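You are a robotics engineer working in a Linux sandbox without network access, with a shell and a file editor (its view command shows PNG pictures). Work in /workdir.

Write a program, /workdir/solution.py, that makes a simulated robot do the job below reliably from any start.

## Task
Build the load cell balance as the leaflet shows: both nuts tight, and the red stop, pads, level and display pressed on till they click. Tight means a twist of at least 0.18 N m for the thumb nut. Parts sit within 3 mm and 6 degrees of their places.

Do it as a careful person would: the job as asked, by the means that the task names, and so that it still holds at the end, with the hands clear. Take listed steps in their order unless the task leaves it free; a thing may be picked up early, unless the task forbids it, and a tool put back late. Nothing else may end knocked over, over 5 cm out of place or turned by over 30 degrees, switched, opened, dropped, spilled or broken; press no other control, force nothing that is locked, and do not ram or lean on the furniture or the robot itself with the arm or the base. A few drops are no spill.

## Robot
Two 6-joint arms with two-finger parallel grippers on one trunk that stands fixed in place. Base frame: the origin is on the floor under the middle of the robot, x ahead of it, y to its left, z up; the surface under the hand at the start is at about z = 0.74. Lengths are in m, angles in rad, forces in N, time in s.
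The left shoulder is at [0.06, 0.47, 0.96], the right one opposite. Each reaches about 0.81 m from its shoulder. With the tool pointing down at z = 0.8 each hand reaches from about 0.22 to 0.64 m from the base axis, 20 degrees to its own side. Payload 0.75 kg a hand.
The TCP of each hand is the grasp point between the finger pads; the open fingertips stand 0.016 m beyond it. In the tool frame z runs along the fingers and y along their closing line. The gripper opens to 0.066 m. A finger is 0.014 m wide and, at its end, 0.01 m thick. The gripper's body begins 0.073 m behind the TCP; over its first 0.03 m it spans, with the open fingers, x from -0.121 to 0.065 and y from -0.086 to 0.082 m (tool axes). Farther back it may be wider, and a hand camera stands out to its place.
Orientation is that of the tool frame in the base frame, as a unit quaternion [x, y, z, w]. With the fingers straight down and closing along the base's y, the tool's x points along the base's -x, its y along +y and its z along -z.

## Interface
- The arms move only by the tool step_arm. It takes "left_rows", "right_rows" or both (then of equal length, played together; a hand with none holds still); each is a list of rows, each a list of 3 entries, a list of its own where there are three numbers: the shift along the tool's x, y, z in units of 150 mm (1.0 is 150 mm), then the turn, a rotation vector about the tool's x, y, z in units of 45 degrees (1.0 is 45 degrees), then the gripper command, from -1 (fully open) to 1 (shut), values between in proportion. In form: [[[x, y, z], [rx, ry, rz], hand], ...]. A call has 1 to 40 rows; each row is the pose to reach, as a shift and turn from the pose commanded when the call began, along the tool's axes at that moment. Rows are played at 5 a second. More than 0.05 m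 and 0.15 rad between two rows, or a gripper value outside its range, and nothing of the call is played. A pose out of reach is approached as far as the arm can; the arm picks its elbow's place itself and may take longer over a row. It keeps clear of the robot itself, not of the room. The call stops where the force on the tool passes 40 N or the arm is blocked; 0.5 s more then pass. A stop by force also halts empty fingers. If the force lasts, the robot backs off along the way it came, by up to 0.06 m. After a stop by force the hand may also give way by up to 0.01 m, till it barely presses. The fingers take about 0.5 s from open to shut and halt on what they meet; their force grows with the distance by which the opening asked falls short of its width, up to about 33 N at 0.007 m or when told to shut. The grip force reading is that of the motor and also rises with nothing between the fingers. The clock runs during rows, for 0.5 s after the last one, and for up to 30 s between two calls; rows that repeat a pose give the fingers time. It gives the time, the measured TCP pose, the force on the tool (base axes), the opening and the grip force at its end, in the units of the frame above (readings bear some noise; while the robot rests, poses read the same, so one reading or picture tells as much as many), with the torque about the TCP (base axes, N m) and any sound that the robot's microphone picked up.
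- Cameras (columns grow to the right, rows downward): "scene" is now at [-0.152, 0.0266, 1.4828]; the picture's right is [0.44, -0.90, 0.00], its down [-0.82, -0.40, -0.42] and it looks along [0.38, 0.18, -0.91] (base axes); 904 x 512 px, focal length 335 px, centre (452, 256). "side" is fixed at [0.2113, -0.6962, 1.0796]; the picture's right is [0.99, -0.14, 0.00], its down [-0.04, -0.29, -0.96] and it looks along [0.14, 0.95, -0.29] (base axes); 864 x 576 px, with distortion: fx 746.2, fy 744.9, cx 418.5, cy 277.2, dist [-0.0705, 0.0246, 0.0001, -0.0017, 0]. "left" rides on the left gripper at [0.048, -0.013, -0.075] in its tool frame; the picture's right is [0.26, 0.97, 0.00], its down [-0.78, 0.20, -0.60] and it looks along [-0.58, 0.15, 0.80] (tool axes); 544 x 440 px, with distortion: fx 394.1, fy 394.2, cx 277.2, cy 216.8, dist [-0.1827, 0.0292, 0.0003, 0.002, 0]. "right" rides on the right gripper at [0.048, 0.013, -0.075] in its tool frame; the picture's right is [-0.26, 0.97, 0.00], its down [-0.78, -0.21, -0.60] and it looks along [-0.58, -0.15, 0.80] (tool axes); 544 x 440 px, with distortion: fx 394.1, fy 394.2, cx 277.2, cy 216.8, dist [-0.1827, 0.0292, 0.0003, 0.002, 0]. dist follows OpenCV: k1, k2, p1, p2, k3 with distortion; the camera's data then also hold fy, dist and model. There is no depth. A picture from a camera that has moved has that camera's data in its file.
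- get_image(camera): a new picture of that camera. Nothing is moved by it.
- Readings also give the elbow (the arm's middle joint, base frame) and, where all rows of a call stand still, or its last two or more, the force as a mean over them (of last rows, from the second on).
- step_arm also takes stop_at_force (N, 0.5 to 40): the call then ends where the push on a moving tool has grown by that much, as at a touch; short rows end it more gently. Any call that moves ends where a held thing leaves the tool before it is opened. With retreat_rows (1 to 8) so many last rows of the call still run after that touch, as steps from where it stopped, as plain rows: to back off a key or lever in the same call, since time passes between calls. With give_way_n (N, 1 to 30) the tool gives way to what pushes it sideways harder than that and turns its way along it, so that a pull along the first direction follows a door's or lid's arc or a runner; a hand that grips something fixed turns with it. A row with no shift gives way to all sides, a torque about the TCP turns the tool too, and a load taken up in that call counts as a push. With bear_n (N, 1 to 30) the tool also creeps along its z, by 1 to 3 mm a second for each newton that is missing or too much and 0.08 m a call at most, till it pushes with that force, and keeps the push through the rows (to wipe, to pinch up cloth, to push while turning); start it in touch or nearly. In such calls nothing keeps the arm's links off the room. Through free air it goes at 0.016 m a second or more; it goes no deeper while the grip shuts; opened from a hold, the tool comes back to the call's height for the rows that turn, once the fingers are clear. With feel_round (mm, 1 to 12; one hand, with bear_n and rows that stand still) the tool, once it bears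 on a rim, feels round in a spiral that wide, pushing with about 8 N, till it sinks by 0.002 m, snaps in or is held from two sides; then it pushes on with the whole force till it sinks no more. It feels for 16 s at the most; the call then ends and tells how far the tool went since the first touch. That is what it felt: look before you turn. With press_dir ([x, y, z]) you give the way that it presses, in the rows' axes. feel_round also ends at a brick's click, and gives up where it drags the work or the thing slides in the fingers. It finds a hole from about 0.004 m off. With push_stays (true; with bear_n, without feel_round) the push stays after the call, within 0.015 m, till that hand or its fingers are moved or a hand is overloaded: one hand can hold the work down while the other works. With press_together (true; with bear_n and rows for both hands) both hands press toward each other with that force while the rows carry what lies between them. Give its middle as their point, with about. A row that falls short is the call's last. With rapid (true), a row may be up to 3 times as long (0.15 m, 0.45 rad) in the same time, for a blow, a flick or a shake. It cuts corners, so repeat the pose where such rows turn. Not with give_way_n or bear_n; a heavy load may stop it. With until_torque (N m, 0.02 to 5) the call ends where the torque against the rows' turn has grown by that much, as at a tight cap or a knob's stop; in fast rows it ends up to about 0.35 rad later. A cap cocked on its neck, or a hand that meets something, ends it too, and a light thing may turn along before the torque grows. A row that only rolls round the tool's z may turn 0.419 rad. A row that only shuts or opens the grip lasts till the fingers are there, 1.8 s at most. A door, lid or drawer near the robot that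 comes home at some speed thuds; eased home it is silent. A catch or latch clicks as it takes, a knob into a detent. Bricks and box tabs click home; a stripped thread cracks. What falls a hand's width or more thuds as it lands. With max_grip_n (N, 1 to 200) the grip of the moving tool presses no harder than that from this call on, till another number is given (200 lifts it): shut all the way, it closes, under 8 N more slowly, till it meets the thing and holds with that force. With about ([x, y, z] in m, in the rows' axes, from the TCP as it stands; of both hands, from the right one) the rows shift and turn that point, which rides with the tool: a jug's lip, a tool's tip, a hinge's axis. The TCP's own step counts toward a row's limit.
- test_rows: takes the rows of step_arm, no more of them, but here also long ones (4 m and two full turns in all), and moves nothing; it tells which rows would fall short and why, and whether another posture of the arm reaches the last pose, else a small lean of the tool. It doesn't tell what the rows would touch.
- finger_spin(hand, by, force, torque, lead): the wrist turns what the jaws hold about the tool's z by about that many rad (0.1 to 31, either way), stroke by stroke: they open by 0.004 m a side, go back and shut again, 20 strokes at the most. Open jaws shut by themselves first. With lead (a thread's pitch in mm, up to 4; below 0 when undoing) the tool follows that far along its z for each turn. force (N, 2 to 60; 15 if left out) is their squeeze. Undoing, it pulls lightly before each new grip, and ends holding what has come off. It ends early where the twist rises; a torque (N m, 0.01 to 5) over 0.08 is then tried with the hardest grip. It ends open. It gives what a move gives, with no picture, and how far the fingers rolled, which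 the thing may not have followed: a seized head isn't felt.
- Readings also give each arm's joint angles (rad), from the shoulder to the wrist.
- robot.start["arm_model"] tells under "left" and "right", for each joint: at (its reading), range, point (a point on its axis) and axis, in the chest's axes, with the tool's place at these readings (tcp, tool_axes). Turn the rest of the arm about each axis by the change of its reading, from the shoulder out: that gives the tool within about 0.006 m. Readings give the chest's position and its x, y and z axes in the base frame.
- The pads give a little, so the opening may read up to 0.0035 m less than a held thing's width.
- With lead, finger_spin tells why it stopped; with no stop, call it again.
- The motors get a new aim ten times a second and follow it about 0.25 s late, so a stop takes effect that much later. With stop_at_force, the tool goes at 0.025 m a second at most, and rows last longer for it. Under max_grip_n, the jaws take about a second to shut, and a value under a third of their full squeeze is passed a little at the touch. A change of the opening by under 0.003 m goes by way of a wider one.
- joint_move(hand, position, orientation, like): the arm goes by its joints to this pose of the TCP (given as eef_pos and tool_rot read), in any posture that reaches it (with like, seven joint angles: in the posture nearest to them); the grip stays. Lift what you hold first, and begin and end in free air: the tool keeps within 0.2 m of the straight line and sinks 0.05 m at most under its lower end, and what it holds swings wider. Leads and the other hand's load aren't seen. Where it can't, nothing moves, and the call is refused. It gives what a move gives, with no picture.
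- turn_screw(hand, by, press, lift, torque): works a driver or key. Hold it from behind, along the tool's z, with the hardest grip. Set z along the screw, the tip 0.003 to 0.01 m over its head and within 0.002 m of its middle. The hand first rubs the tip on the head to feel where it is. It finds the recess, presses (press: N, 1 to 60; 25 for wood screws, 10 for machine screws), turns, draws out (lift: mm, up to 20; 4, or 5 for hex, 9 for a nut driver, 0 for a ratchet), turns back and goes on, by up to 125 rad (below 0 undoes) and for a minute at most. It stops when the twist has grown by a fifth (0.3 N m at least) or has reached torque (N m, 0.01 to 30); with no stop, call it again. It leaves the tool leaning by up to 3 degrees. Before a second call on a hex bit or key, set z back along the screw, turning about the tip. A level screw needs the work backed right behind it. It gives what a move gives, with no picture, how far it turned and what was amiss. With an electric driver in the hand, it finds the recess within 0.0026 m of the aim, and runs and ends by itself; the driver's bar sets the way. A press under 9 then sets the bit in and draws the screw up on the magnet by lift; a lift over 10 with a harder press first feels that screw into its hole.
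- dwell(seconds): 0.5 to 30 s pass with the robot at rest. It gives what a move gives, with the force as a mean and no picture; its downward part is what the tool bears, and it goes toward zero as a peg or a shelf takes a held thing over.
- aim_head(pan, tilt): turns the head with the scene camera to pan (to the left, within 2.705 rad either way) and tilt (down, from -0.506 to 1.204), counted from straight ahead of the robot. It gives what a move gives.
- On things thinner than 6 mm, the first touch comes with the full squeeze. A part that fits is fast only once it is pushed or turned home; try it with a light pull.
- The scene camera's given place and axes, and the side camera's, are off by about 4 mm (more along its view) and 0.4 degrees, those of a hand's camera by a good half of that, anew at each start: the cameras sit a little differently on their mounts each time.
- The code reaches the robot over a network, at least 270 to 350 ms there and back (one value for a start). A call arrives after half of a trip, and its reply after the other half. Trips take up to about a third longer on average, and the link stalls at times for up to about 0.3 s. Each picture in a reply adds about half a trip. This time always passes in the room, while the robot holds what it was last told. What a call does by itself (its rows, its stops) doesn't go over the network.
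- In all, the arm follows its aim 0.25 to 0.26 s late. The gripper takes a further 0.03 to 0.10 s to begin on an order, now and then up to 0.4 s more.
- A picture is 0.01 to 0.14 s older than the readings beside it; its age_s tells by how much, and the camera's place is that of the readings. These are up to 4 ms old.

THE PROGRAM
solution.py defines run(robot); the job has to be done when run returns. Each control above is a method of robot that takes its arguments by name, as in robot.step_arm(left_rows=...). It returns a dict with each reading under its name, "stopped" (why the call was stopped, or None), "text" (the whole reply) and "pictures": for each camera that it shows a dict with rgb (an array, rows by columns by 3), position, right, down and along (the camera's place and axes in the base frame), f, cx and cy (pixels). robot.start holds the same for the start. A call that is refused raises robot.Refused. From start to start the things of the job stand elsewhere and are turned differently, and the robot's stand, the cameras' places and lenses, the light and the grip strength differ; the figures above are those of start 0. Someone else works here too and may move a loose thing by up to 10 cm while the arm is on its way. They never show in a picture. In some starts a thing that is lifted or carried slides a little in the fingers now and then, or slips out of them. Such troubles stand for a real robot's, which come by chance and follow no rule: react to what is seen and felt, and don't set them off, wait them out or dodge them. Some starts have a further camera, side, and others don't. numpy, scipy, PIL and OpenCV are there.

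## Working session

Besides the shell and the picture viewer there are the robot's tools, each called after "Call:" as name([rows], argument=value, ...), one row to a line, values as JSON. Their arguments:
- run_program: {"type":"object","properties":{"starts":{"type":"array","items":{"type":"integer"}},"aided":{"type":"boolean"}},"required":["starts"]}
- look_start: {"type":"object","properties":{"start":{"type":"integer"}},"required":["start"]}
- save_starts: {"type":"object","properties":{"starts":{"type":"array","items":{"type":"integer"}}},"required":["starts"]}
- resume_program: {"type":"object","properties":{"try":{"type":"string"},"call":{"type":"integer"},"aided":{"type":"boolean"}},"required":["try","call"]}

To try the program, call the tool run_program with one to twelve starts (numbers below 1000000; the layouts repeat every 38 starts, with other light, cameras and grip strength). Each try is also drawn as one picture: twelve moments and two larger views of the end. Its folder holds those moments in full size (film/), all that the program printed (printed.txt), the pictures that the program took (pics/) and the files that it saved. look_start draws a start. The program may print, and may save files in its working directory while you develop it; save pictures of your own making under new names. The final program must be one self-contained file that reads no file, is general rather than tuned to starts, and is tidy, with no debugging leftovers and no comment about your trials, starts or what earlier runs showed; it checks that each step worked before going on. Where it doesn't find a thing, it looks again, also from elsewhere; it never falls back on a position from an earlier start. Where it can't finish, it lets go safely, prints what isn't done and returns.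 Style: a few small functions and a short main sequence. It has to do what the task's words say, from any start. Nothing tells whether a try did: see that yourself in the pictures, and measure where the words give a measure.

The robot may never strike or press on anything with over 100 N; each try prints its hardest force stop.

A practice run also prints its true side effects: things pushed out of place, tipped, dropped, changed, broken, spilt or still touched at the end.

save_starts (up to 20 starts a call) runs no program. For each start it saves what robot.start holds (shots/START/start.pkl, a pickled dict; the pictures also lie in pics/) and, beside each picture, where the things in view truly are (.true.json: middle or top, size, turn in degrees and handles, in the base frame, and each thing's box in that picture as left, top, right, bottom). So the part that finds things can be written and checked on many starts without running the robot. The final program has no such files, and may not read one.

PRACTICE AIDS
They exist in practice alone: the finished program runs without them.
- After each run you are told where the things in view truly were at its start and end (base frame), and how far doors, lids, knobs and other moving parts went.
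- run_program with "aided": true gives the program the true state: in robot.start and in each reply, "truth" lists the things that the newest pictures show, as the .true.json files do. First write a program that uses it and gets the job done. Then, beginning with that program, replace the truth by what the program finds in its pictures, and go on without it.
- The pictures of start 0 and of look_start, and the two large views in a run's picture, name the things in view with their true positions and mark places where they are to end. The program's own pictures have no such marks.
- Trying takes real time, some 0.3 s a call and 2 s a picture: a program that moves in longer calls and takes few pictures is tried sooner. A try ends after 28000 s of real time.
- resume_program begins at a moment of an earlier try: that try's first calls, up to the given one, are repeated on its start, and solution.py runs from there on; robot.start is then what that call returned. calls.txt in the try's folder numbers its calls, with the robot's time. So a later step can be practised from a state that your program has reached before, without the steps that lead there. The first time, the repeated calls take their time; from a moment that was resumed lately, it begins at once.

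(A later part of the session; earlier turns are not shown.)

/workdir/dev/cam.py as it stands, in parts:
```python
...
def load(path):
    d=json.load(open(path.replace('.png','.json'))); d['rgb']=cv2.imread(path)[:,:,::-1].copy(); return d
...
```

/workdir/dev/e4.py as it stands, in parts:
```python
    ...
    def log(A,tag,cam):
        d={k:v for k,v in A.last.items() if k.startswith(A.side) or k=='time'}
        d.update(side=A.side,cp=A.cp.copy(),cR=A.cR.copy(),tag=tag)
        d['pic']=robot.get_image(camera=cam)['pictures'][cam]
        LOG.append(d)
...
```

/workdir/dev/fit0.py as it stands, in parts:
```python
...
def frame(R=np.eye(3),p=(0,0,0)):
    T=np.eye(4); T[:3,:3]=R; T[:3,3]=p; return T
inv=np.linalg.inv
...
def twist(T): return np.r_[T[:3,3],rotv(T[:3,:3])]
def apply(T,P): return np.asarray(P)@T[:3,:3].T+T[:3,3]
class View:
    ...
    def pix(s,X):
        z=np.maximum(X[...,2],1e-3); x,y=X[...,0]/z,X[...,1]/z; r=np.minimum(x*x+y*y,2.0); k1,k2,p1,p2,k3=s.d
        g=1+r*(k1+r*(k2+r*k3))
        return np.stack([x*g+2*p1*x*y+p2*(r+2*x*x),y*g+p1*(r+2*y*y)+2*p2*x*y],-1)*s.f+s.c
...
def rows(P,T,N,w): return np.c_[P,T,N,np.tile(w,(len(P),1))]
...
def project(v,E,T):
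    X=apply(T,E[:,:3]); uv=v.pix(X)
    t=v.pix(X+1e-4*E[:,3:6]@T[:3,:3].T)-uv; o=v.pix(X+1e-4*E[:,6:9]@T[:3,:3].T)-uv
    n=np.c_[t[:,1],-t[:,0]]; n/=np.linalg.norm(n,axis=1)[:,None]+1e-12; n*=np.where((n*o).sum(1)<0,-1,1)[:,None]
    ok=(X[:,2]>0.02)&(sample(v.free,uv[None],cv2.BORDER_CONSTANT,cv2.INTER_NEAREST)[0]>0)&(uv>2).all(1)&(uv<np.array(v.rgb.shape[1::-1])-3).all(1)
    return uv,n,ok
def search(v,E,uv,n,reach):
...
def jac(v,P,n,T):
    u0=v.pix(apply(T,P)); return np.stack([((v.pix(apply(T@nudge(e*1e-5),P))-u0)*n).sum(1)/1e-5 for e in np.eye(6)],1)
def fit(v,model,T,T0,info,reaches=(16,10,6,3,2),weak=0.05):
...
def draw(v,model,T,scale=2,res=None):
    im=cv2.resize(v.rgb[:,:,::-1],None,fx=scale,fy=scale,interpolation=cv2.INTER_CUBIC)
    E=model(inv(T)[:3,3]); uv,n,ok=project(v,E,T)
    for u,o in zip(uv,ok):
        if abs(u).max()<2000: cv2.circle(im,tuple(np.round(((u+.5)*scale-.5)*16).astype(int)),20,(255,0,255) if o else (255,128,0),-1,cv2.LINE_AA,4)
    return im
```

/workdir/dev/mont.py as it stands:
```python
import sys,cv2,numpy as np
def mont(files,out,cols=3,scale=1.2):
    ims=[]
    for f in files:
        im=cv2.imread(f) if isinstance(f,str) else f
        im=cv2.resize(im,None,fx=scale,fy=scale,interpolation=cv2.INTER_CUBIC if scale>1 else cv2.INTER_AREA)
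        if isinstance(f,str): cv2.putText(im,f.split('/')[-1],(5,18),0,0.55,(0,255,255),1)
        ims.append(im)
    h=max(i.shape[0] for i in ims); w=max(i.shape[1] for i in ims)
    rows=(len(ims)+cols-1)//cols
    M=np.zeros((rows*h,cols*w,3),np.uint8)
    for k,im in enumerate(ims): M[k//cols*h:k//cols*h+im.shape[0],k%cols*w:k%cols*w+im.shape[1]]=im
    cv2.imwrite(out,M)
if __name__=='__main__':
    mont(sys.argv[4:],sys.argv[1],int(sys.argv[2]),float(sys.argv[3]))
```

```bash
cd /workdir; cat dev/ba_base.py; cat dev/an2.py; cat dev/ba_fing.py; cat dev/kin0.py; cat dev/truth.py; cat dev/cam.py
```

```text
import sys,pickle; sys.path.insert(0,'/workdir/dev')
from fit0 import *
from mont import mont
G=dict(th=6.,px=85.,py=125.,bx=-54.,by=70.8,bw=21.7,bl=35.8,bt=3.,bh=4.,bh2=8.,bg=12.,rx=-55.,ry=-95.4,ro=14.5,ri=11.5,rh=5.,sx=22.5,sy=83.8,sr=3.,sh=41.,pd=15.,pr=2.,ph=19.,gx=22.5,gy=-23.,gr=3.,gh=6.,ew=0.)
def base_model(G):
    g={k:v/1000 for k,v in G.items()}
    def m(eye):
        E=[prism(poly(rect(2*g['px'],2*g['py']),[35,50,35,50]),-g['th'],0,eye,BRIGHT)]
        for s in (1,-1):
            w,l,t,gp=g['bw'],g['bl'],g['bt'],g['bg']
            pts=np.array([(w,gp),(w,l),(-w,l),(-w,gp),(-w+t,gp),(-w+t,l-t),(w-t,l-t),(w-t,gp)])*s+(g['bx'],g['by'])
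            o=poly(pts,[8,14,8,2,7,12,7,2]); hh=np.where(abs(o[0][:,1]-g['by'])>l-t-1e-5,g['bh2'],g['bh'])
            E.append(prism(o,0,hh,eye,DARK))
        E.append(prism(circ((g['rx'],g['ry']),g['ro'],32),0,g['rh'],eye,DARK))
        E.append(prism(circ((g['rx'],g['ry']),g['ri'],24,-1),0,g['rh'],eye,DARK))
        E.append(cyl((g['sx'],g['sy']),g['sr'],0,g['sh'],eye,DARK,12,8))
        for s in (1,-1): E.append(cyl((g['sx'],g['sy']+s*g['pd']),g['pr'],0,g['ph'],eye,DARK,10,3))
        E.append(cyl((g['gx'],g['gy']),g['gr'],0,g['gh'],eye,DARK,16,2))
        return np.vstack(E)
    return m
if __name__=='__main__':
    LOG,am,tr=pickle.load(open('runs/006_start14/log.pkl','rb'))
    B=frame(np.eye(3),(.365,.03,.755)); V=[]
    info=np.diag(1/np.array([.03,.03,.02,.1,.1,.1])**2)
    for d in LOG:
        if 'pic' not in d: continue
        v=View(d['pic']); darkmask(v); T0=inv(v.T)@B; m=base_model(G)
        c=[fit(v,m,T,T0,info) for T in coarse(v,m,T0,top=5)]
        T,q,res=max(c,key=lambda r:r[1]*len(r[2]['r']) if r[2] else 0); V.append([v,T,T0,q,res,d])
        if 0: print(d["side"],round(q,2),twist(B@inv(T)@inv(v.T))[3:]*57.3,((B@inv(T))[:3,3]-v.T[:3,3])*1000)
    keys=[k for k in G if k not in('px','py','ew')]
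    for it in range(4):
        m=base_model(G); A=np.eye(len(keys))*0.3; b=np.zeros(len(keys))
        for e in V:
            v,T,T0,q,res,d=e
            T,q,res=fit(v,m,T,T0,info,(4,3,2) if it<1 else (2,2)); e[1],e[3],e[4]=T,q,res
            if q<0.4: continue
            eye=inv(T)[:3,3]; P=m(eye)[res['idx'],:3]; u0=v.pix(apply(T,P))
            Jg=np.stack([((v.pix(apply(T,base_model({**G,k:G[k]+1e-3})(eye)[res['idx'],:3]))-u0)*res['n']).sum(1)/1e-3 for k in keys],1)
            Jg[abs(Jg)>20]=0
            J=jac(v,P,res['n'],T); w=res['w']/(1+(res['r']/(1.5 if it<1 else .7))**2)**2
            Hi=inv((J.T*w)@J+info); C=(Jg.T*w)@J
            A+=(Jg.T*w)@Jg-C@Hi@C.T; b+=(Jg.T*w)@res['r']-C@Hi@((J.T*w)@res['r'])
        for k,x in zip(keys,np.linalg.solve(A,b)): G[k]+=x
        print({k:round(float(v),2) for k,v in G.items()},np.mean([e[3] for e in V]))
    print(np.round([e[3] for e in V],2))
    pickle.dump((G,[(e[1],e[3],e[4]['H'],e[0].T) for e in V]),open('dev/ba14.pkl','wb'))
    mont([draw(V[i][0],base_model(G),V[i][1]) for i in (0,7,31,37)],'/tmp/a.png',2,0.85)
import sys,pickle; sys.path.insert(0,'/workdir/dev')
from fit0 import *
from kin0 import *
from scipy.optimize import least_squares
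LOG,am,tr=pickle.load(open('runs/006_start14/log.pkl','rb'))
G,V=pickle.load(open('dev/ba14.pkl','rb'))
K={s:Kin(am[s]) for s in am}
B=frame(np.eye(3),(.365,.03,.755))
L=[d for d in LOG if 'pic' in d]
for s in K:
    M=[inv(frame(Rot.from_quat(d[s+'_tool_rot']).as_matrix(),d[s+'_eef_pos']))@v[3] for d,v in zip(L,V) if d['side']==s]
    mount=frame(Rot.from_matrix([m[:3,:3] for m in M]).mean().as_matrix(),np.mean([m[:3,3] for m in M],0))
    D=[]
    for d,(T,qq,H,Tc) in zip(L,V):
        if d['side']!=s or qq>0.99: continue
        t0=Tc@inv(mount); q0=K[s].ik(t0[:3,3],t0[:3,:3],np.array(d[s+'_joint angles'])[IDX]); qc=K[s].ik(d['cp'],d['cR'],q0)
        C=inv(H*4+1e-3*np.eye(6))+np.diag([.0002**2]*3+[.001**2]*3)
        D.append((q0,T,np.linalg.cholesky(inv(C)).T,qc-q0))
    for name,use in [('off',[0,1]),('off+base',[0,1,2]),('+scale',[0,1,2,3]),('+sag',[0,1,2,3,4]),('+backl',[0,1,2,3,5])]:
        def pred(x,q,e):
            J=K[s].fk(q)[2]
            dq=x[:6]+x[19:25]*np.sign(e)*(5 in use)
            if 4 in use: dq=dq+np.r_[0,x[16]*np.sin(q[1]+.197),x[17]*np.sin(q[1]+q[2]),0,x[18]*np.sin(q[1]+q[2]+q[4]),0]
            p,R,_=K[s].fk(q+dq)
            return frame(R,p)@nudge(x[6:12])@mount, B@nudge(np.r_[x[12:15],0,0,0]*(2 in use)), 1+x[15]*(3 in use)
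        def f(x,raw=False):
            r=[]
            for q,T,W,e in D:
                Tc,Bb,sc=pred(x,q,e); T1=T.copy(); T1[:3,3]*=sc
                if raw: a=Bb@inv(T1)@inv(mount); b=Tc@inv(mount); r.append(np.r_[(a-b)[:3,3],rotv(a[:3,:3]@b[:3,:3].T)]*1000)
                else: r+=list(W@twist(inv(T1)@inv(Tc)@Bb))
            return np.array(r) if raw else np.r_[r,x/np.r_[[.1]*6,[.002]*3,[.003]*3,[.005]*3,.01,[.03]*3,[.005]*6]]
        sol=least_squares(f,np.zeros(25),loss='soft_l1'); x=sol.x*1000
        print(s,name,round(sol.cost,1),'off',x[:6].round(1),'mount',x[6:12].round(1),'base',x[12:15].round(1),'scale',x[15].round(1),x[16:19].round(1),x[19:].round(1),'\n   rms',np.sqrt(np.median(f(sol.x,True)**2,0)/0.455).round(2))
import sys,pickle; sys.path.insert(0,'/workdir/dev')
from fit0 import *
from mont import mont
F=dict(x0=6.,x1=-6.,z=16.,t=2.,sa=35.,sb=35.,st=30.,y0=0.)
def finger_model(F,gap):
    g={k:v/1000 for k,v in F.items()}; E=[]
    for s in (1,-1):
        y=s*(gap/2+g['y0']); 
        def line(a,b,n,out):
            a,b=np.array(a),np.array(b); P=a+np.linspace(.1,.9,n)[:,None]*(b-a)
            return rows(P,np.tile((b-a)/np.linalg.norm(b-a),(n,1)),np.tile(out,(n,1)),DARK)
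        z=g['z']
        E.append(line((g['x1'],y,z),(g['x0'],y,z),8,(0,-s,0.3)))
        E.append(line((g['x1'],y,z),(g['x1']-F['sb']/100*.05,y,z-.05),20,(0,-s,0)))
        E.append(line((g['x0'],y+s*g['t'],z),(g['x0']+F['sa']/100*.03,y+s*(g['t']+F['st']/100*.03),z-.03),16,(1,0,1)))
    E=np.vstack(E); return lambda eye:E
def mountof(d,s,pic):
    return inv(frame(Rot.from_quat(d[s+'_tool_rot']).as_matrix(),d[s+'_eef_pos']))@View(pic).T
if __name__=='__main__':
    S=[]
    LOG=pickle.load(open('runs/007_start0/log.pkl','rb'))[0]
    for i in range(38):
        d=pickle.load(open(f'shots/{i}/start.pkl','rb'))
        for s in('left','right'): S.append((s,d[s+'_finger_gap'],View(d['pictures'][s]),mountof(d,s,d['pictures'][s])))
    for s in('left','right'):
        M=[e[3] for e in S if e[0]==s]; print(s,np.mean(M,0),np.std(M,0))
    v=S[0][2]; M=np.mean([e[3] for e in S if e[0]=='left'],0)
    def onplane(u,y): r=v.rays([u])[0]@M[:3,:3].T; return (M[:3,3]+r*(y-M[1,3])/r[1])*1000
    for u,y in [((397,163),.033),((384,191),.033),((425,435),.033),((155,103),-.033),((152,138),-.033),((3,435),-.033)]: print(onplane(u,y))
    mont([draw(e[2],finger_model(F,e[1]),inv(e[3])) for e in S[:6]],'/tmp/a.png',3,0.55)
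import numpy as np
from scipy.spatial.transform import Rotation as Rot
np.set_printoptions(precision=4,suppress=True,linewidth=220)
IDX=[0,1,3,4,5,6]
class Kin:
    def __init__(s,m):
        s.at=np.array(m['at'])[IDX]; s.pt=np.array(m['point'])[IDX]+[0,0,.96]; s.ax=np.array(m['axis'])[IDX]
        s.ax/=np.linalg.norm(s.ax,axis=1)[:,None]
        s.tcp=np.array(m['tcp'])+[0,0,.96]; s.R=Rot.from_matrix(np.array(m['tool_axes']).T).as_matrix()
    def fk(s,q):
        R=np.eye(3); t=np.zeros(3); A=[];P=[]
        for i in range(6):
            A.append(R@s.ax[i]); P.append(R@s.pt[i]+t)
            Ri=Rot.from_rotvec(s.ax[i]*(q[i]-s.at[i])).as_matrix()
            t=t+R@(s.pt[i]-Ri@s.pt[i]); R=R@Ri
        p=R@s.tcp+t; A=np.array(A); P=np.array(P)
        return p,R@s.R,np.vstack([np.cross(A,p-P).T,A.T])
    def ik(s,p,R,q):
        q=np.array(q,float)
        for _ in range(30):
            p1,R1,J=s.fk(q); e=np.r_[p-p1,Rot.from_matrix(R@R1.T).as_rotvec()]
            q+=np.linalg.solve(J.T@J+1e-7*np.eye(6),J.T@e)
        return q
import json,glob
def things(s):
    th={}
    for f in glob.glob(f'/workdir/shots/{s%38}/pics/*.true.json'):
        for t in json.load(open(f))['things']: th[(t['name'],tuple(t['centre']))]=t
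    return list(th.values())
def get(s,name): return [t for t in things(s) if t['name']==name]
import numpy as np, cv2, json
from scipy.spatial.transform import Rotation as Rot
np.set_printoptions(precision=4,suppress=True,linewidth=200)
def load(path):
    d=json.load(open(path.replace('.png','.json'))); d['rgb']=cv2.imread(path)[:,:,::-1].copy(); return d
def KD(d): return np.array([[d['f'],0,d['cx']],[0,d.get('fy',d['f']),d['cy']],[0,0,1.]]), np.array(d.get('dist',[0,0,0,0,0]),float)
def pose(d): return np.array(d['position']), np.array([d['right'],d['down'],d['along']]).T
def proj(d,P,p=None,R=None):
    if p is None: p,R=pose(d)
    K,D=KD(d); X=(np.asarray(P,float).reshape(-1,3)-p)@R
    return cv2.projectPoints(X,np.zeros(3),np.zeros(3),K,D)[0].reshape(-1,2)
def back(d,uv,z,p=None,R=None):
    if p is None: p,R=pose(d)
    K,D=KD(d); n=cv2.undistortPoints(np.asarray(uv,float).reshape(-1,1,2),K,D).reshape(-1,2)
    r=np.c_[n,np.ones(len(n))]@R.T
    return p+r*((z-p[2])/r[:,2])[:,None]
```

```bash
cd /workdir; ls runs/005_start0/pics | grep png | tr '\n' ' '; cat dev/e2.py; cat shots/0/pics/000_scene.true.json | head -c 5000
```

```text
000_left.png 000_right.png 000_scene.png 000_side.png 003_left.png 006_left.png 008_left.png 010_left.png 013_left.png 015_left.png 017_left.png 020_left.png 022_left.png 024_left.png 027_left.png 029_left.png 031_left.png 034_left.png 036_left.png 038_left.png 041_left.png 044_left.png 048_right.png 050_right.png 052_right.png 055_right.png 058_right.png 061_right.png 063_right.png def run(robot):
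    L=Arm(robot,'left'); R=Arm(robot,'right')
    def shot(A,p,Rm=DOWN):
        A.go(p,Rm); return robot.get_image(camera=A.side)
    R.go([0.33,-0.3,1.0],DOWN)
    # left: parts
    for p in [(0.371,0.355,0.90),(0.371,0.355,0.83),(0.42,0.355,0.83),(0.31,0.355,0.80),(0.371,0.468,0.79),(0.266,0.397,0.78),(0.33,0.404,0.79),(0.40,0.29,0.82),(0.385,0.21,0.83),(0.32,0.2,0.81),(0.33,0.13,0.9),(0.30,0.13,0.95),(0.385,0.11,0.81),(0.31,0.04,0.81),(0.497,0.113,0.82),(0.547,0.193,0.80)]:
        shot(L,p)
    shot(L,(0.371,0.30,0.83),rz(np.pi/2)@DOWN)
    shot(L,(0.42,0.30,0.83),rz(np.pi/2)@DOWN)
    L.go([0.35,0.35,0.95],DOWN)
    for p in [(0.309,-0.108,0.86),(0.309,-0.108,0.80),(0.48,-0.159,0.86),(0.525,-0.159,0.81)]:
        shot(R,p)
    R.go([0.45,-0.05,0.95],DOWN)
    for p in [(0.5,0.02,0.9),(0.52,0.0,0.84),(0.54,0.0,0.95)]:
        shot(R,p,rz(0.3)@ry(-0.5)@DOWN)
    R.go([0.33,-0.3,1.0],DOWN)
{"time_s": 0.0, "things": [{"name": "blue spacer", "centre": [0.371, 0.468, 0.746], "size": [0.046, 0.026, 0.012], "yaw": -43.0, "tilt": 0, "foot_top_z": [0.74, 0.752], "box": [386, 147, 405, 161]}, {"name": "bar load cell", "centre": [0.371, 0.355, 0.765], "size": [0.152, 0.028, 0.051], "yaw": 5.0, "tilt": 0, "foot_top_z": [0.74, 0.791], "box": [415, 141, 445, 192]}, {"name": "blue spacer", "centre": [0.506, 0.344, 0.746], "size": [0.046, 0.026, 0.012], "yaw": -120.0, "tilt": 0, "foot_top_z": [0.74, 0.752], "box": [447, 128, 463, 144]}, {"name": "pan carrier", "centre": [0.309, -0.108, 0.748], "size": [0.11, 0.11, 0.016], "yaw": 179.0, "tilt": 0, "foot_top_z": [0.74, 0.756], "box": [564, 232, 612, 273]}, {"name": "round pan", "centre": [0.525, -0.159, 0.753], "size": [0.132, 0.129, 0.026], "yaw": -180.0, "tilt": 0, "foot_top_z": [0.74, 0.766], "box": [606, 169, 659, 213]}, {"name":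 "overload stop", "centre": [0.266, 0.397, 0.746], "size": [0.016, 0.016, 0.012], "yaw": -37.0, "tilt": 0, "foot_top_z": [0.74, 0.752], "box": [395, 187, 402, 194]}, {"name": "thumb nut", "centre": [0.4, 0.29, 0.747], "size": [0.026, 0.026, 0.014], "yaw": -66.0, "tilt": 0, "foot_top_z": [0.74, 0.754], "box": [452, 163, 461, 173]}, {"name": "thumb nut", "centre": [0.503, 0.285, 0.747], "size": [0.026, 0.026, 0.014], "yaw": 69.0, "tilt": 0, "foot_top_z": [0.74, 0.754], "box": [469, 138, 478, 147]}, {"name": "bubble level", "centre": [0.547, 0.193, 0.748], "size": [0.022, 0.022, 0.016], "yaw": -132.0, "tilt": 0, "foot_top_z": [0.74, 0.756], "box": [505, 138, 513, 148]}, {"name": "display module", "centre": [0.497, 0.113, 0.751], "size": [0.064, 0.036, 0.022], "yaw": 96.0, "tilt": 0, "foot_top_z": [0.74, 0.762], "box": [516, 154, 543, 174]}, {"name": "pan pad", "centre": [0.253, 0.162, 0.749], "size": [0.014, 0.014, 0.019], "yaw": -105.0, "tilt": 0, "foot_top_z": [0.74, 0.759], "box": [474, 223, 480, 231]}, {"name": "pan pad", "centre": [0.33, 0.404, 0.749], "size": [0.014, 0.014, 0.019], "yaw": 79.0, "tilt": 0, "foot_top_z": [0.74, 0.759], "box": [405, 168, 411, 176]}, {"name": "pan pad", "centre": [0.481, -0.068, 0.749], "size": [0.014, 0.014, 0.019], "yaw": -135.0, "tilt": 0, "foot_top_z": [0.74, 0.759], "box": [588, 189, 596, 197]}, {"name": "pan pad", "centre": [0.52, -0.034, 0.749], "size": [0.014, 0.014, 0.019], "yaw": 103.0, "tilt": 0, "foot_top_z": [0.74, 0.759], "box": [580, 174, 587, 182]}, {"name": "balance base", "centre": [0.365, 0.13, 0.768], "size": [0.25, 0.17, 0.056], "yaw": -90.0, "tilt": 0, "foot_top_z": [0.74, 0.796], "box": [449, 159, 562, 243]}, {"name": "yellow tipped slug", "centre": [0.35, -0.31, 0.76], "size": [0.011, 0.011, 0.028], "yaw": 0.0, "tilt":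 0, "foot_top_z": [0.746, 0.774], "box": [675, 264, 686, 272]}]}
```

View /workdir/start0/pics/000_scene.png

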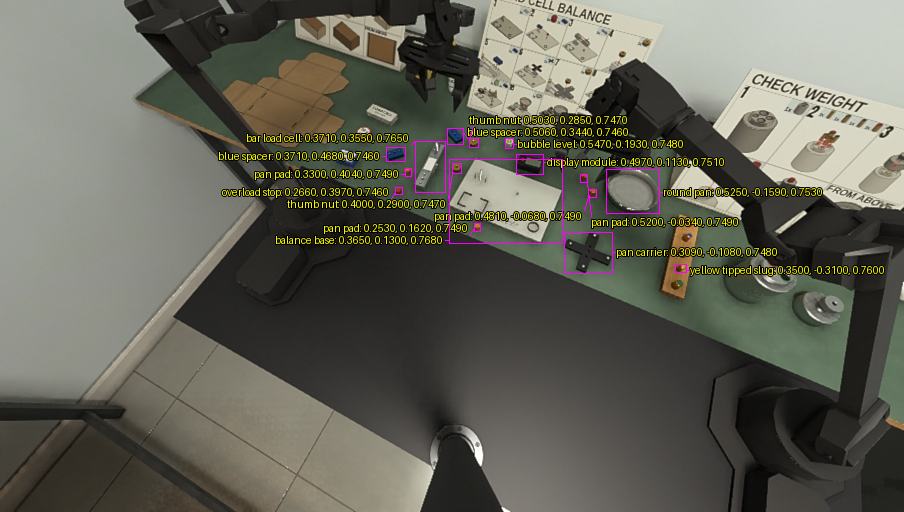

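```bash
cd /workdir/runs/005_start0/pics; python3 /workdir/dev/mont.py /tmp/a.png 3 1.0 003_left.png 006_left.png 008_left.png 010_left.png 013_left.png 015_left.png; python3 /workdir/dev/mont.py /tmp/b.png 3 1.0 017_left.png 020_left.png 036_left.png 038_left.png 041_left.png 044_left.png;  python3 /workdir/dev/mont.py /tmp/c.png 3 1.0 048_right.png 050_right.png 052_right.png 055_right.png 058_right.png 061_right.png
```

```text
(no output)
```

View /tmp/a.png

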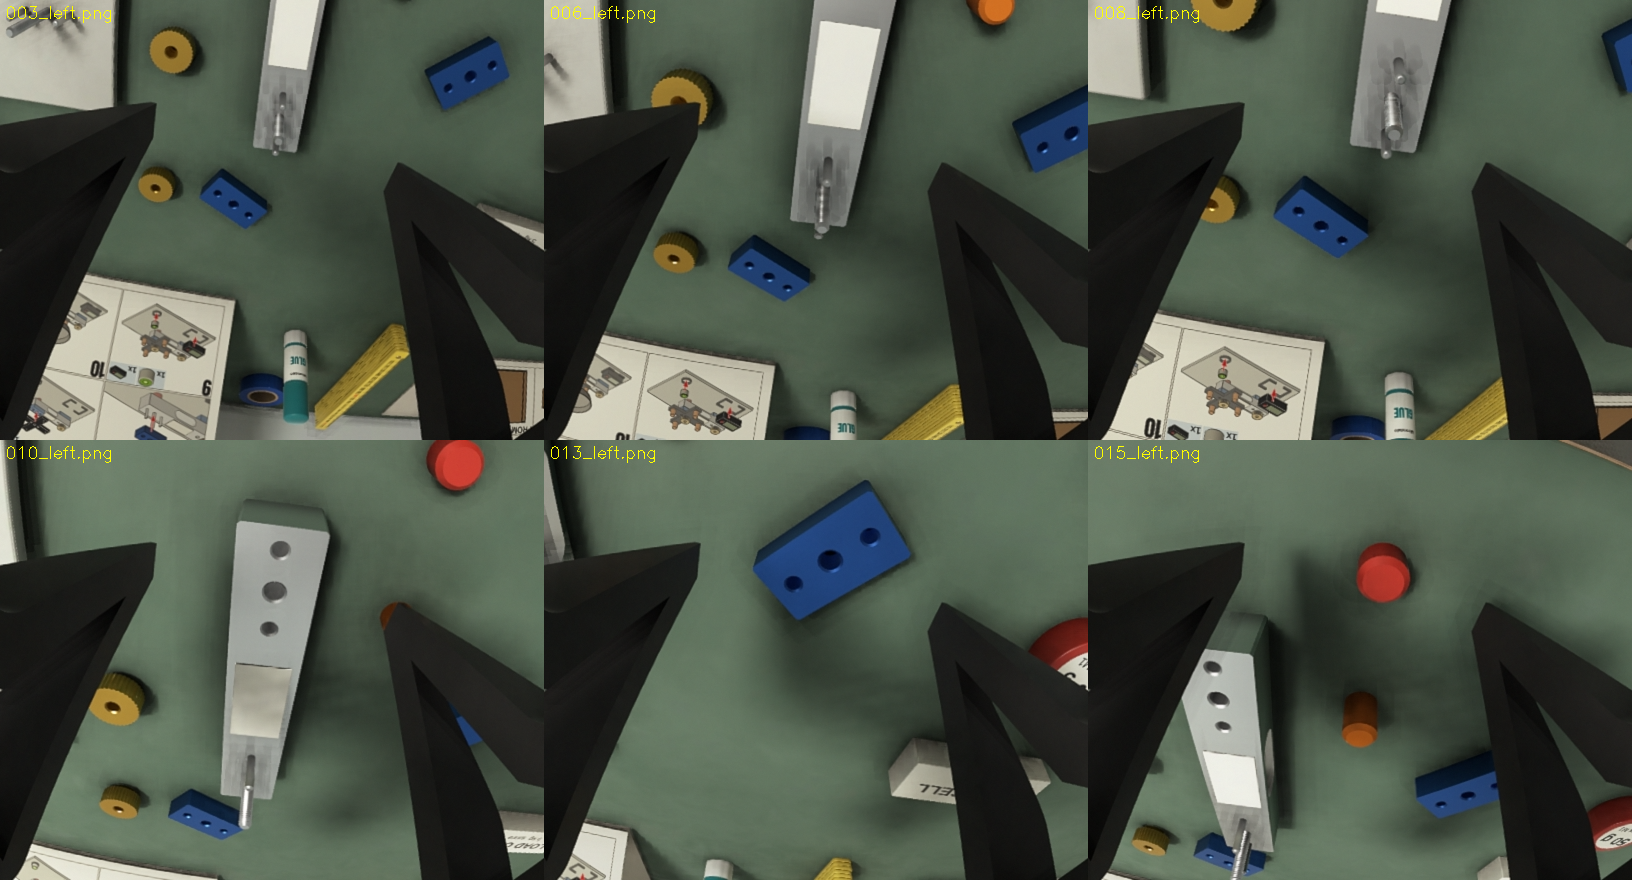

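View /tmp/b.png

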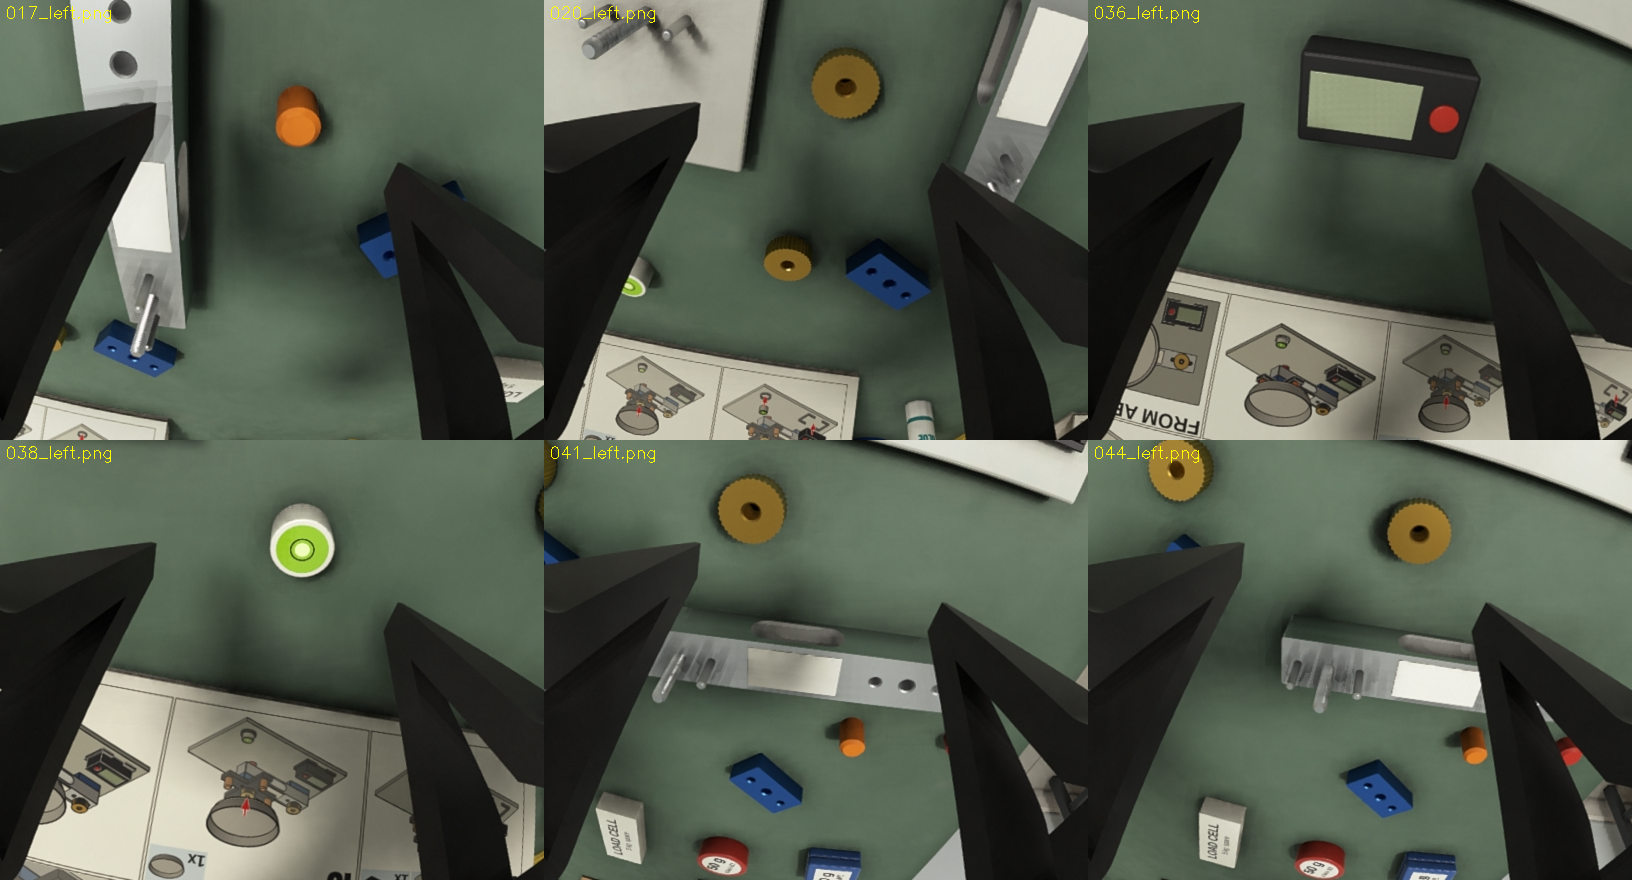

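View /tmp/c.png

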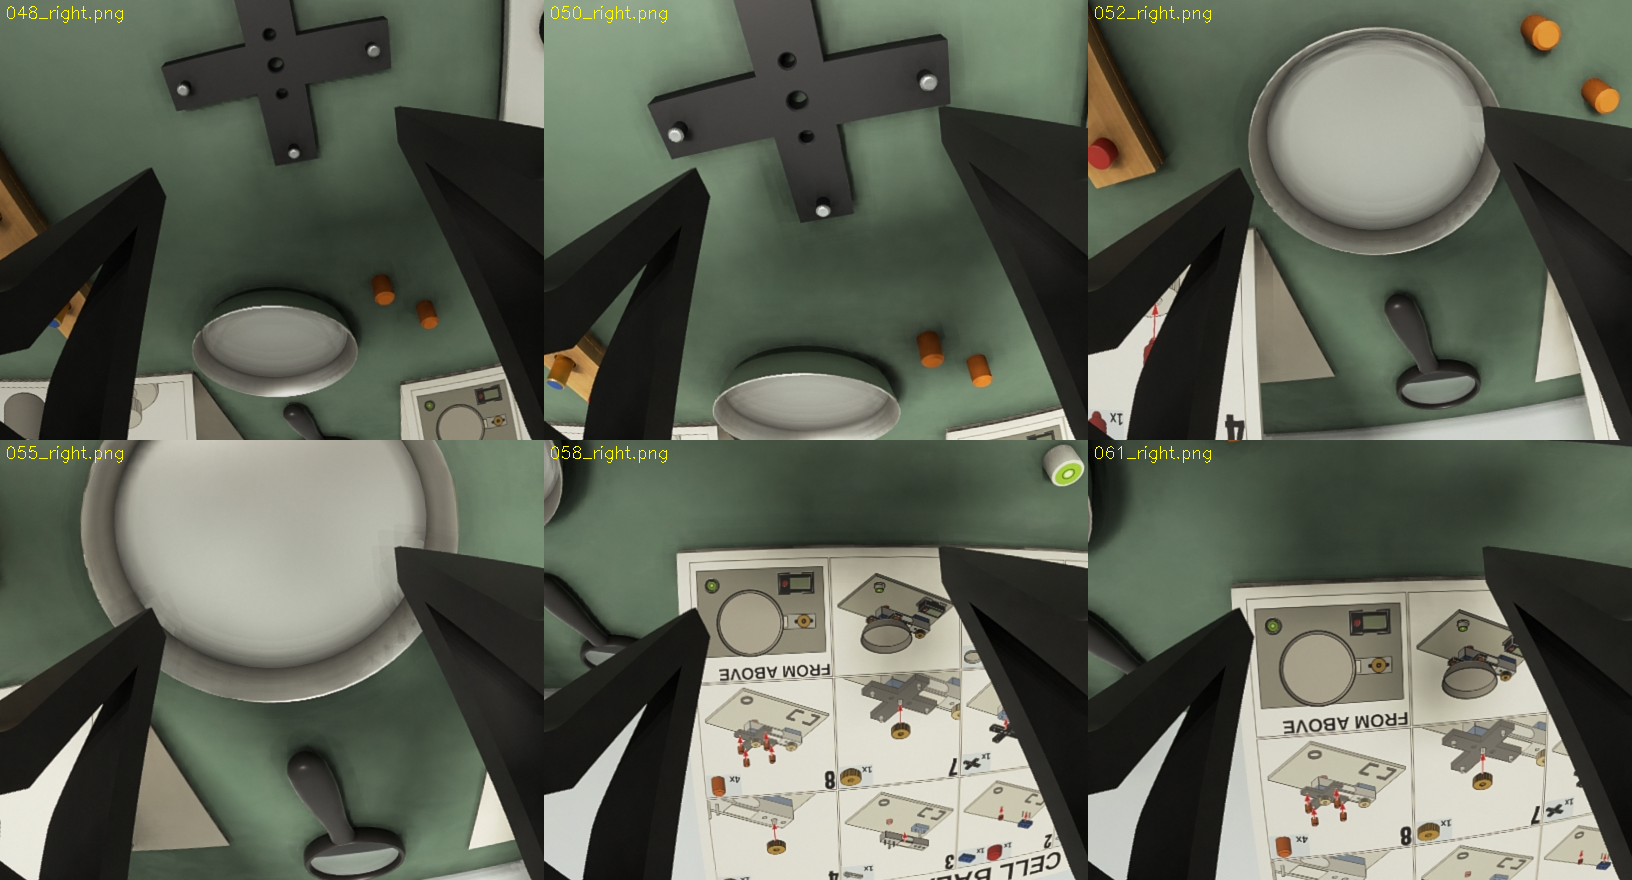

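```bash
cd /workdir; cat dev/e4.py; python3 - <<'E'
import sys,pickle; sys.path.insert(0,'dev')
from fit0 import *
from mont import mont
LOG=pickle.load(open('runs/007_start0/log.pkl','rb'))[0]
print([(d.get('tag'),d['side']) for d in LOG if 'pic' in d])
F=[d for d in LOG if d.get('tag')=='fing']
print(F[0].keys())
g=lambda im:(255*(im[:,:,::-1]/255.)**0.6).astype(np.uint8)
mont([g(d['pic']['rgb']) for d in F[:6]],'/tmp/a.png',3,1.0)
E
```

```text
LOG=[]
def run(robot):
    L=Arm(robot,'left'); R=Arm(robot,'right')
    def log(A,tag,cam):
        d={k:v for k,v in A.last.items() if k.startswith(A.side) or k=='time'}
        d.update(side=A.side,cp=A.cp.copy(),cR=A.cR.copy(),tag=tag)
        d['pic']=robot.get_image(camera=cam)['pictures'][cam]
        LOG.append(d)
    for yaw,g in ((0,-1),(np.pi/2,-1),(np.pi/2,0.5),(np.pi,-1)):
        R.go([0.29,-0.22,0.86],rz(yaw-0.14)@DOWN,grip=g); log(R,'body','side')
    R.go([0.3,-0.1,0.9],DOWN,grip=-1)
    R.go([0.3,0.06,0.83],rz(0.9)@DOWN,grip=-1)
    for g in (-1,-0.6,-0.2,0.2,0.6,1):
        R.go(R.cp,grip=g,hold=3); log(R,'fing','right'); print(g,R.gap,R.last['right_finger_force'])
    R.go([0.3,-0.3,0.95],DOWN,grip=-1)
    L.go([0.31,0.14,0.9],DOWN)
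    L.go([0.31,0.11,0.81],DOWN)
    for g in (-1,-0.6,-0.2,0.2,0.6,1):
        L.go(L.cp,grip=g,hold=3); log(L,'fing','left'); print(g,L.gap,L.last['left_finger_force'])
    # touch the plate, then push its edge
    L.go([0.33,0.11,0.80],DOWN)
    r=L.go([0.33,0.11,0.74],DOWN,stop_at_force=6); print(r['text'])
    r=robot.step_arm(left_rows=[[[0,0,0],[0,0,0],1]]*3); print(r['text'][:300])
    r=robot.joint_move(hand='left',position=[0.33,0.11,0.85],orientation=[0,1,0,0]); print(r['text'][:400]); L.read(r); L.cp=np.array([0.33,0.11,0.85]); L.cR=DOWN
    L.go([0.33,0.29,0.85]); L.go([0.33,0.29,0.762],step=0.02); log(L,'push','left')
    for y in (0.275,0.27,0.265,0.26,0.255,0.25,0.245):
        r=L.go([0.33,y,0.762]); print(y,L.p,L.f,r['stopped'])
    L.go([0.33,0.29,0.762]); log(L,'push','left');  L.go([0.33,0.29,0.85])
    print([t for t in robot.get_image(camera='scene')['truth'] if 'base' in t['name']])
    pickle.dump((LOG,robot.start['arm_model'],robot.start['truth']),open('log.pkl','wb'))
[('body', 'right'), ('body', 'right'), ('body', 'right'), ('body', 'right'), ('fing', 'right'), ('fing', 'right'), ('fing', 'right'), ('fing', 'right'), ('fing', 'right'), ('fing', 'right'), ('fing', 'left'), ('fing', 'left'), ('fing', 'left'), ('fing', 'left'), ('fing', 'left'), ('fing', 'left'), ('push', 'left'), ('push', 'left')]
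dict_keys(['time', 'right_eef_pos', 'right_tool_rot', 'right_contact_force', 'right_mean force', 'right_torque', 'right_finger_gap', 'right_finger_force', 'right_joint angles', 'right_elbow', "right joints allow a turn about the tool's z of", 'side', 'cp', 'cR', 'tag', 'pic'])
```

View /tmp/a.png

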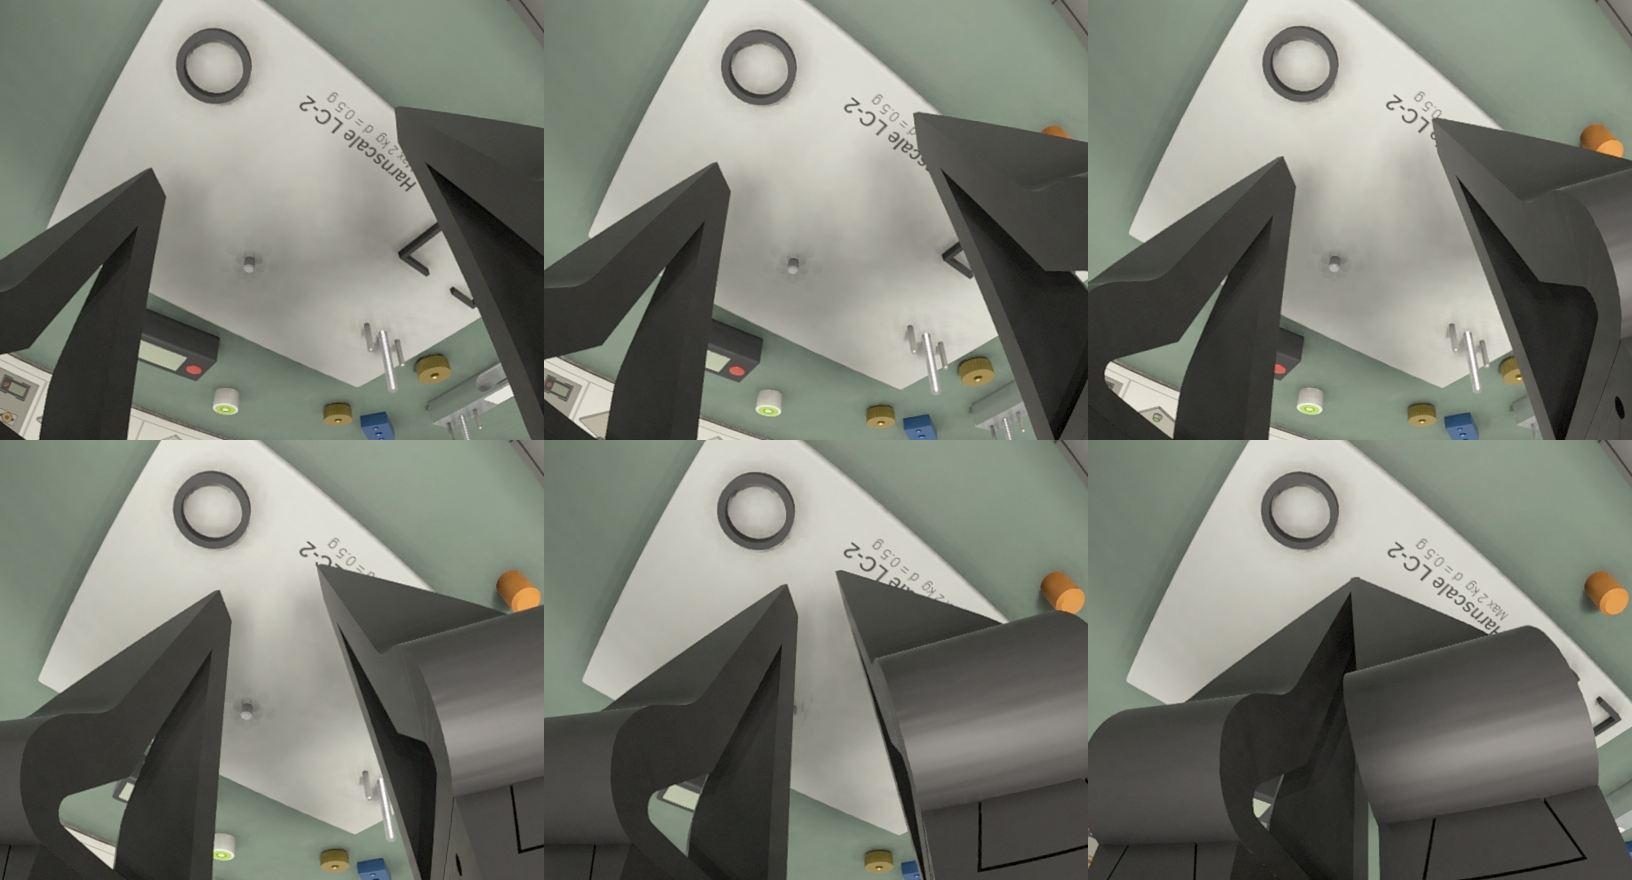

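```bash
cd /workdir; cat > dev/ba_fing.py <<'E'
import sys,pickle; sys.path.insert(0,'/workdir/dev')
from fit0 import *
from mont import mont
F=dict(x0=6.,x1=-4.,z=16.,t=1.5,sa=42.,sb=35.,st=36.,sy=4.,y0=0.)
def finger_model(F,gap):
    g={k:v/1000 for k,v in F.items()}; E=[]
    for s in (1,-1):
        y=s*(gap/2+g['y0']); 
        def line(a,b,n,out):
            a,b=np.array(a),np.array(b); P=a+np.linspace(.12,.88,n)[:,None]*(b-a)
            return rows(P,np.tile((b-a)/np.linalg.norm(b-a),(n,1)),np.tile(out,(n,1)),DARK)
        z=g['z']
        E.append(line((g['x1'],y,z),(g['x0'],y,z),8,(0,-s,0.3)))
        E.append(line((g['x1'],y,z),(g['x1']-F['sb']/100*.05,y+s*F['sy']/100*.05,z-.05),20,(0,-s,0)))
        E.append(line((g['x0'],y+s*g['t'],z),(g['x0']+F['sa']/100*.03,y+s*(g['t']+F['st']/100*.03),z-.03),16,(1,0,1)))
    E=np.vstack(E); return lambda eye:E
def mountof(d,s,pic):
    return inv(frame(Rot.from_quat(d[s+'_tool_rot']).as_matrix(),d[s+'_eef_pos']))@View(pic).T
if __name__=='__main__':
    S=[]
    LOG=pickle.load(open('runs/007_start0/log.pkl','rb'))[0]
    for i in range(38):
        d=pickle.load(open(f'shots/{i}/start.pkl','rb'))
        for s in('left','right'): S.append((s,[(0.066,View(d['pictures'][s]))],mountof(d,s,d['pictures'][s])))
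    MT={}
    for s in('left','right'):
        M=np.array([e[2] for e in S if e[0]==s]); MT[s]=frame(Rot.from_matrix(M[:,:3,:3]).mean().as_matrix(),M[:,:3,3].mean(0)); print(s,MT[s],M[:,:3,3].std(0))
        L=[d for d in LOG if d['tag']=='fing' and d['side']==s][:4]
        print([d[s+'_finger_gap'] for d in L])
        S.append((s,[(g,View(d['pic'])) for g,d in zip(0.066*np.array([1,.8,.6,.4]),L)],None))
    info=np.diag(1/np.array([.002]*3+[.005]*3)**2)
    keys=[k for k in F]; Ts=[inv(MT[e[0]]) for e in S]
    for it in range(7):
        A=np.eye(len(keys))*0.01; b=np.zeros(len(keys)); Q=[]
        for i,(s,vs,_) in enumerate(S):
            T0=inv(MT[s]); reach=(16,10,6,3) if it<3 else (3,2)
            Ts[i],q,res=fit(vs[0][1],finger_model(F,vs[0][0]),Ts[i],T0,info,reach); T=Ts[i]; Q.append(q)
            Js,Jgs,rs,ws=[],[],[],[]
            for gap,v in vs:
                E=finger_model(F,gap)(0); uv,n,ok=project(v,E,T); off,st=search(v,E[ok],uv[ok],n[ok],[10,6,4,3,2,2,2][it]); P=E[ok,:3]; n=n[ok]
                Jgs.append(np.stack([((v.pix(apply(T,finger_model({**F,k:F[k]+1e-3},gap)(0)[ok,:3]))-uv[ok])*n).sum(1)/1e-3 for k in keys],1))
                Js.append(jac(v,P,n,T)); rs.append(off); ws.append(np.clip((st-.05)/.1,0,1)/(1+(off/[5,3,2,1,.7,.7,.7][it])**2)**2)
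            J,Jg,r,w=np.vstack(Js),np.vstack(Jgs),np.hstack(rs),np.hstack(ws)
            Hi=inv((J.T*w)@J+info); C=(Jg.T*w)@J
            A+=(Jg.T*w)@Jg-C@Hi@C.T; b+=(Jg.T*w)@r-C@Hi@((J.T*w)@r-info@twist(inv(T0)@T))
        for k,x in zip(keys,np.linalg.solve(A,b)): F[k]+=x
        print({k:round(float(v),2) for k,v in F.items()},np.mean(Q))
    print(np.round(Q,2)); print(np.sqrt(np.diag(inv(A))))
    for s in MT:
        D=np.array([twist(inv(T)@inv(MT[s])) for T,e,q in zip(Ts,S,Q) if e[0]==s and q>0.5])*1000; print(s,D.mean(0),D.std(0),D[0],D[-1])
    mont([draw(S[i][1][k][1],finger_model(F,S[i][1][k][0]),Ts[i]) for i,k in ((-1,0),(-1,3),(-2,2),(5,0))],'/tmp/a.png',2,0.8)
E
python3 dev/ba_fing.py
```

```text
left [[ 0.2562 -0.7759 -0.5765  0.0476]
 [ 0.9666  0.2054  0.1531 -0.0127]
 [-0.0004 -0.5965  0.8026 -0.0744]
 [ 0.      0.      0.      1.    ]] [0.0003 0.0002 0.0002]
[0.066, 0.0533, 0.0399, 0.0258]
right [[-0.2562 -0.7757 -0.5767  0.0476]
 [ 0.9666 -0.2055 -0.153   0.0126]
 [ 0.0002 -0.5967  0.8025 -0.0756]
 [ 0.      0.      0.      1.    ]] [0.0004 0.0004 0.0002]
[0.0658, 0.0532, 0.0401, 0.0261]
{'x0': 6.84, 'x1': -2.67, 'z': 17.31, 't': -6.72, 'sa': 34.11, 'sb': 34.81, 'st': 44.16, 'sy': 5.81, 'y0': 0.25} 0.19055944055944055
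{'x0': 7.92, 'x1': -2.02, 'z': 16.86, 't': 5.09, 'sa': 28.81, 'sb': 34.63, 'st': 32.55, 'sy': 8.87, 'y0': -0.13} 0.389423076923077
{'x0': 8.23, 'x1': -2.13, 'z': 15.01, 't': 3.58, 'sa': 24.32, 'sb': 35.23, 'st': 35.52, 'sy': 9.61, 'y0': -0.18} 0.5687645687645688
{'x0': 8.29, 'x1': -2.02, 'z': 14.81, 't': 2.84, 'sa': 21.08, 'sb': 35.28, 'st': 40.9, 'sy': 9.65, 'y0': -0.25} 0.6975524475524476
{'x0': 8.22, 'x1': -1.8, 'z': 15.23, 't': 2.73, 'sa': 20.68, 'sb': 35.43, 'st': 41.31, 'sy': 9.72, 'y0': -0.32} 0.7518939393939394
{'x0': 8.11, 'x1': -1.69, 'z': 15.66, 't': 2.59, 'sa': 20.61, 'sb': 35.41, 'st': 41.51, 'sy': 9.72, 'y0': -0.33} 0.8381410256410258
{'x0': 8.07, 'x1': -1.6, 'z': 15.79, 't': 2.64, 'sa': 20.57, 'sb': 35.39, 'st': 41.66, 'sy': 9.69, 'y0': -0.35} 0.9109848484848485
[0.93 1.   0.99 0.95 0.98 0.99 0.99 1.   0.99 0.49 0.98 0.99 0.43 1.   1.   0.42 0.99 0.92 0.52 1.   0.47 0.99 0.98 0.49 0.98 0.99 0.95 1.   0.97 0.99 0.99 0.97 0.99 0.99 0.99 0.99 0.98 0.98 0.98 0.97 0.99 1.   0.43
 0.99 0.95 1.   1.   0.97 0.99 0.53 0.98 0.98 0.99 0.95 0.93 0.91 0.97 0.95 0.95 0.98 0.95 0.97 1.   1.   0.52 0.51 1.   1.   0.95 0.99 0.91 0.94 0.98 0.93 0.93 0.99 0.92 0.95]
[0.2455 0.2422 0.276  0.2961 0.3994 0.3758 1.3022 0.1844 0.0539]
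left [-0.0815  0.4043 -0.3829 -0.5668  0.4706 -0.8154] [1.6866 1.4469 2.2784 1.1747 1.2019 1.8806] [ 1.4396  0.6642 -3.4066 -0.4699 -0.414  -0.7158] [ 1.4314  0.6791 -3.3186 -0.354  -1.9245 -0.3472]
right [-0.0583  0.2421  0.105   0.0826  0.2778 -0.0455] [1.6195 1.3149 1.8397 1.6965 1.2956 2.2521] [ 1.752   1.0897 -0.7074  0.3925  1.692   1.3092] [ 1.7468  1.0851 -0.6865  0.1792  1.8953  1.7731]
```

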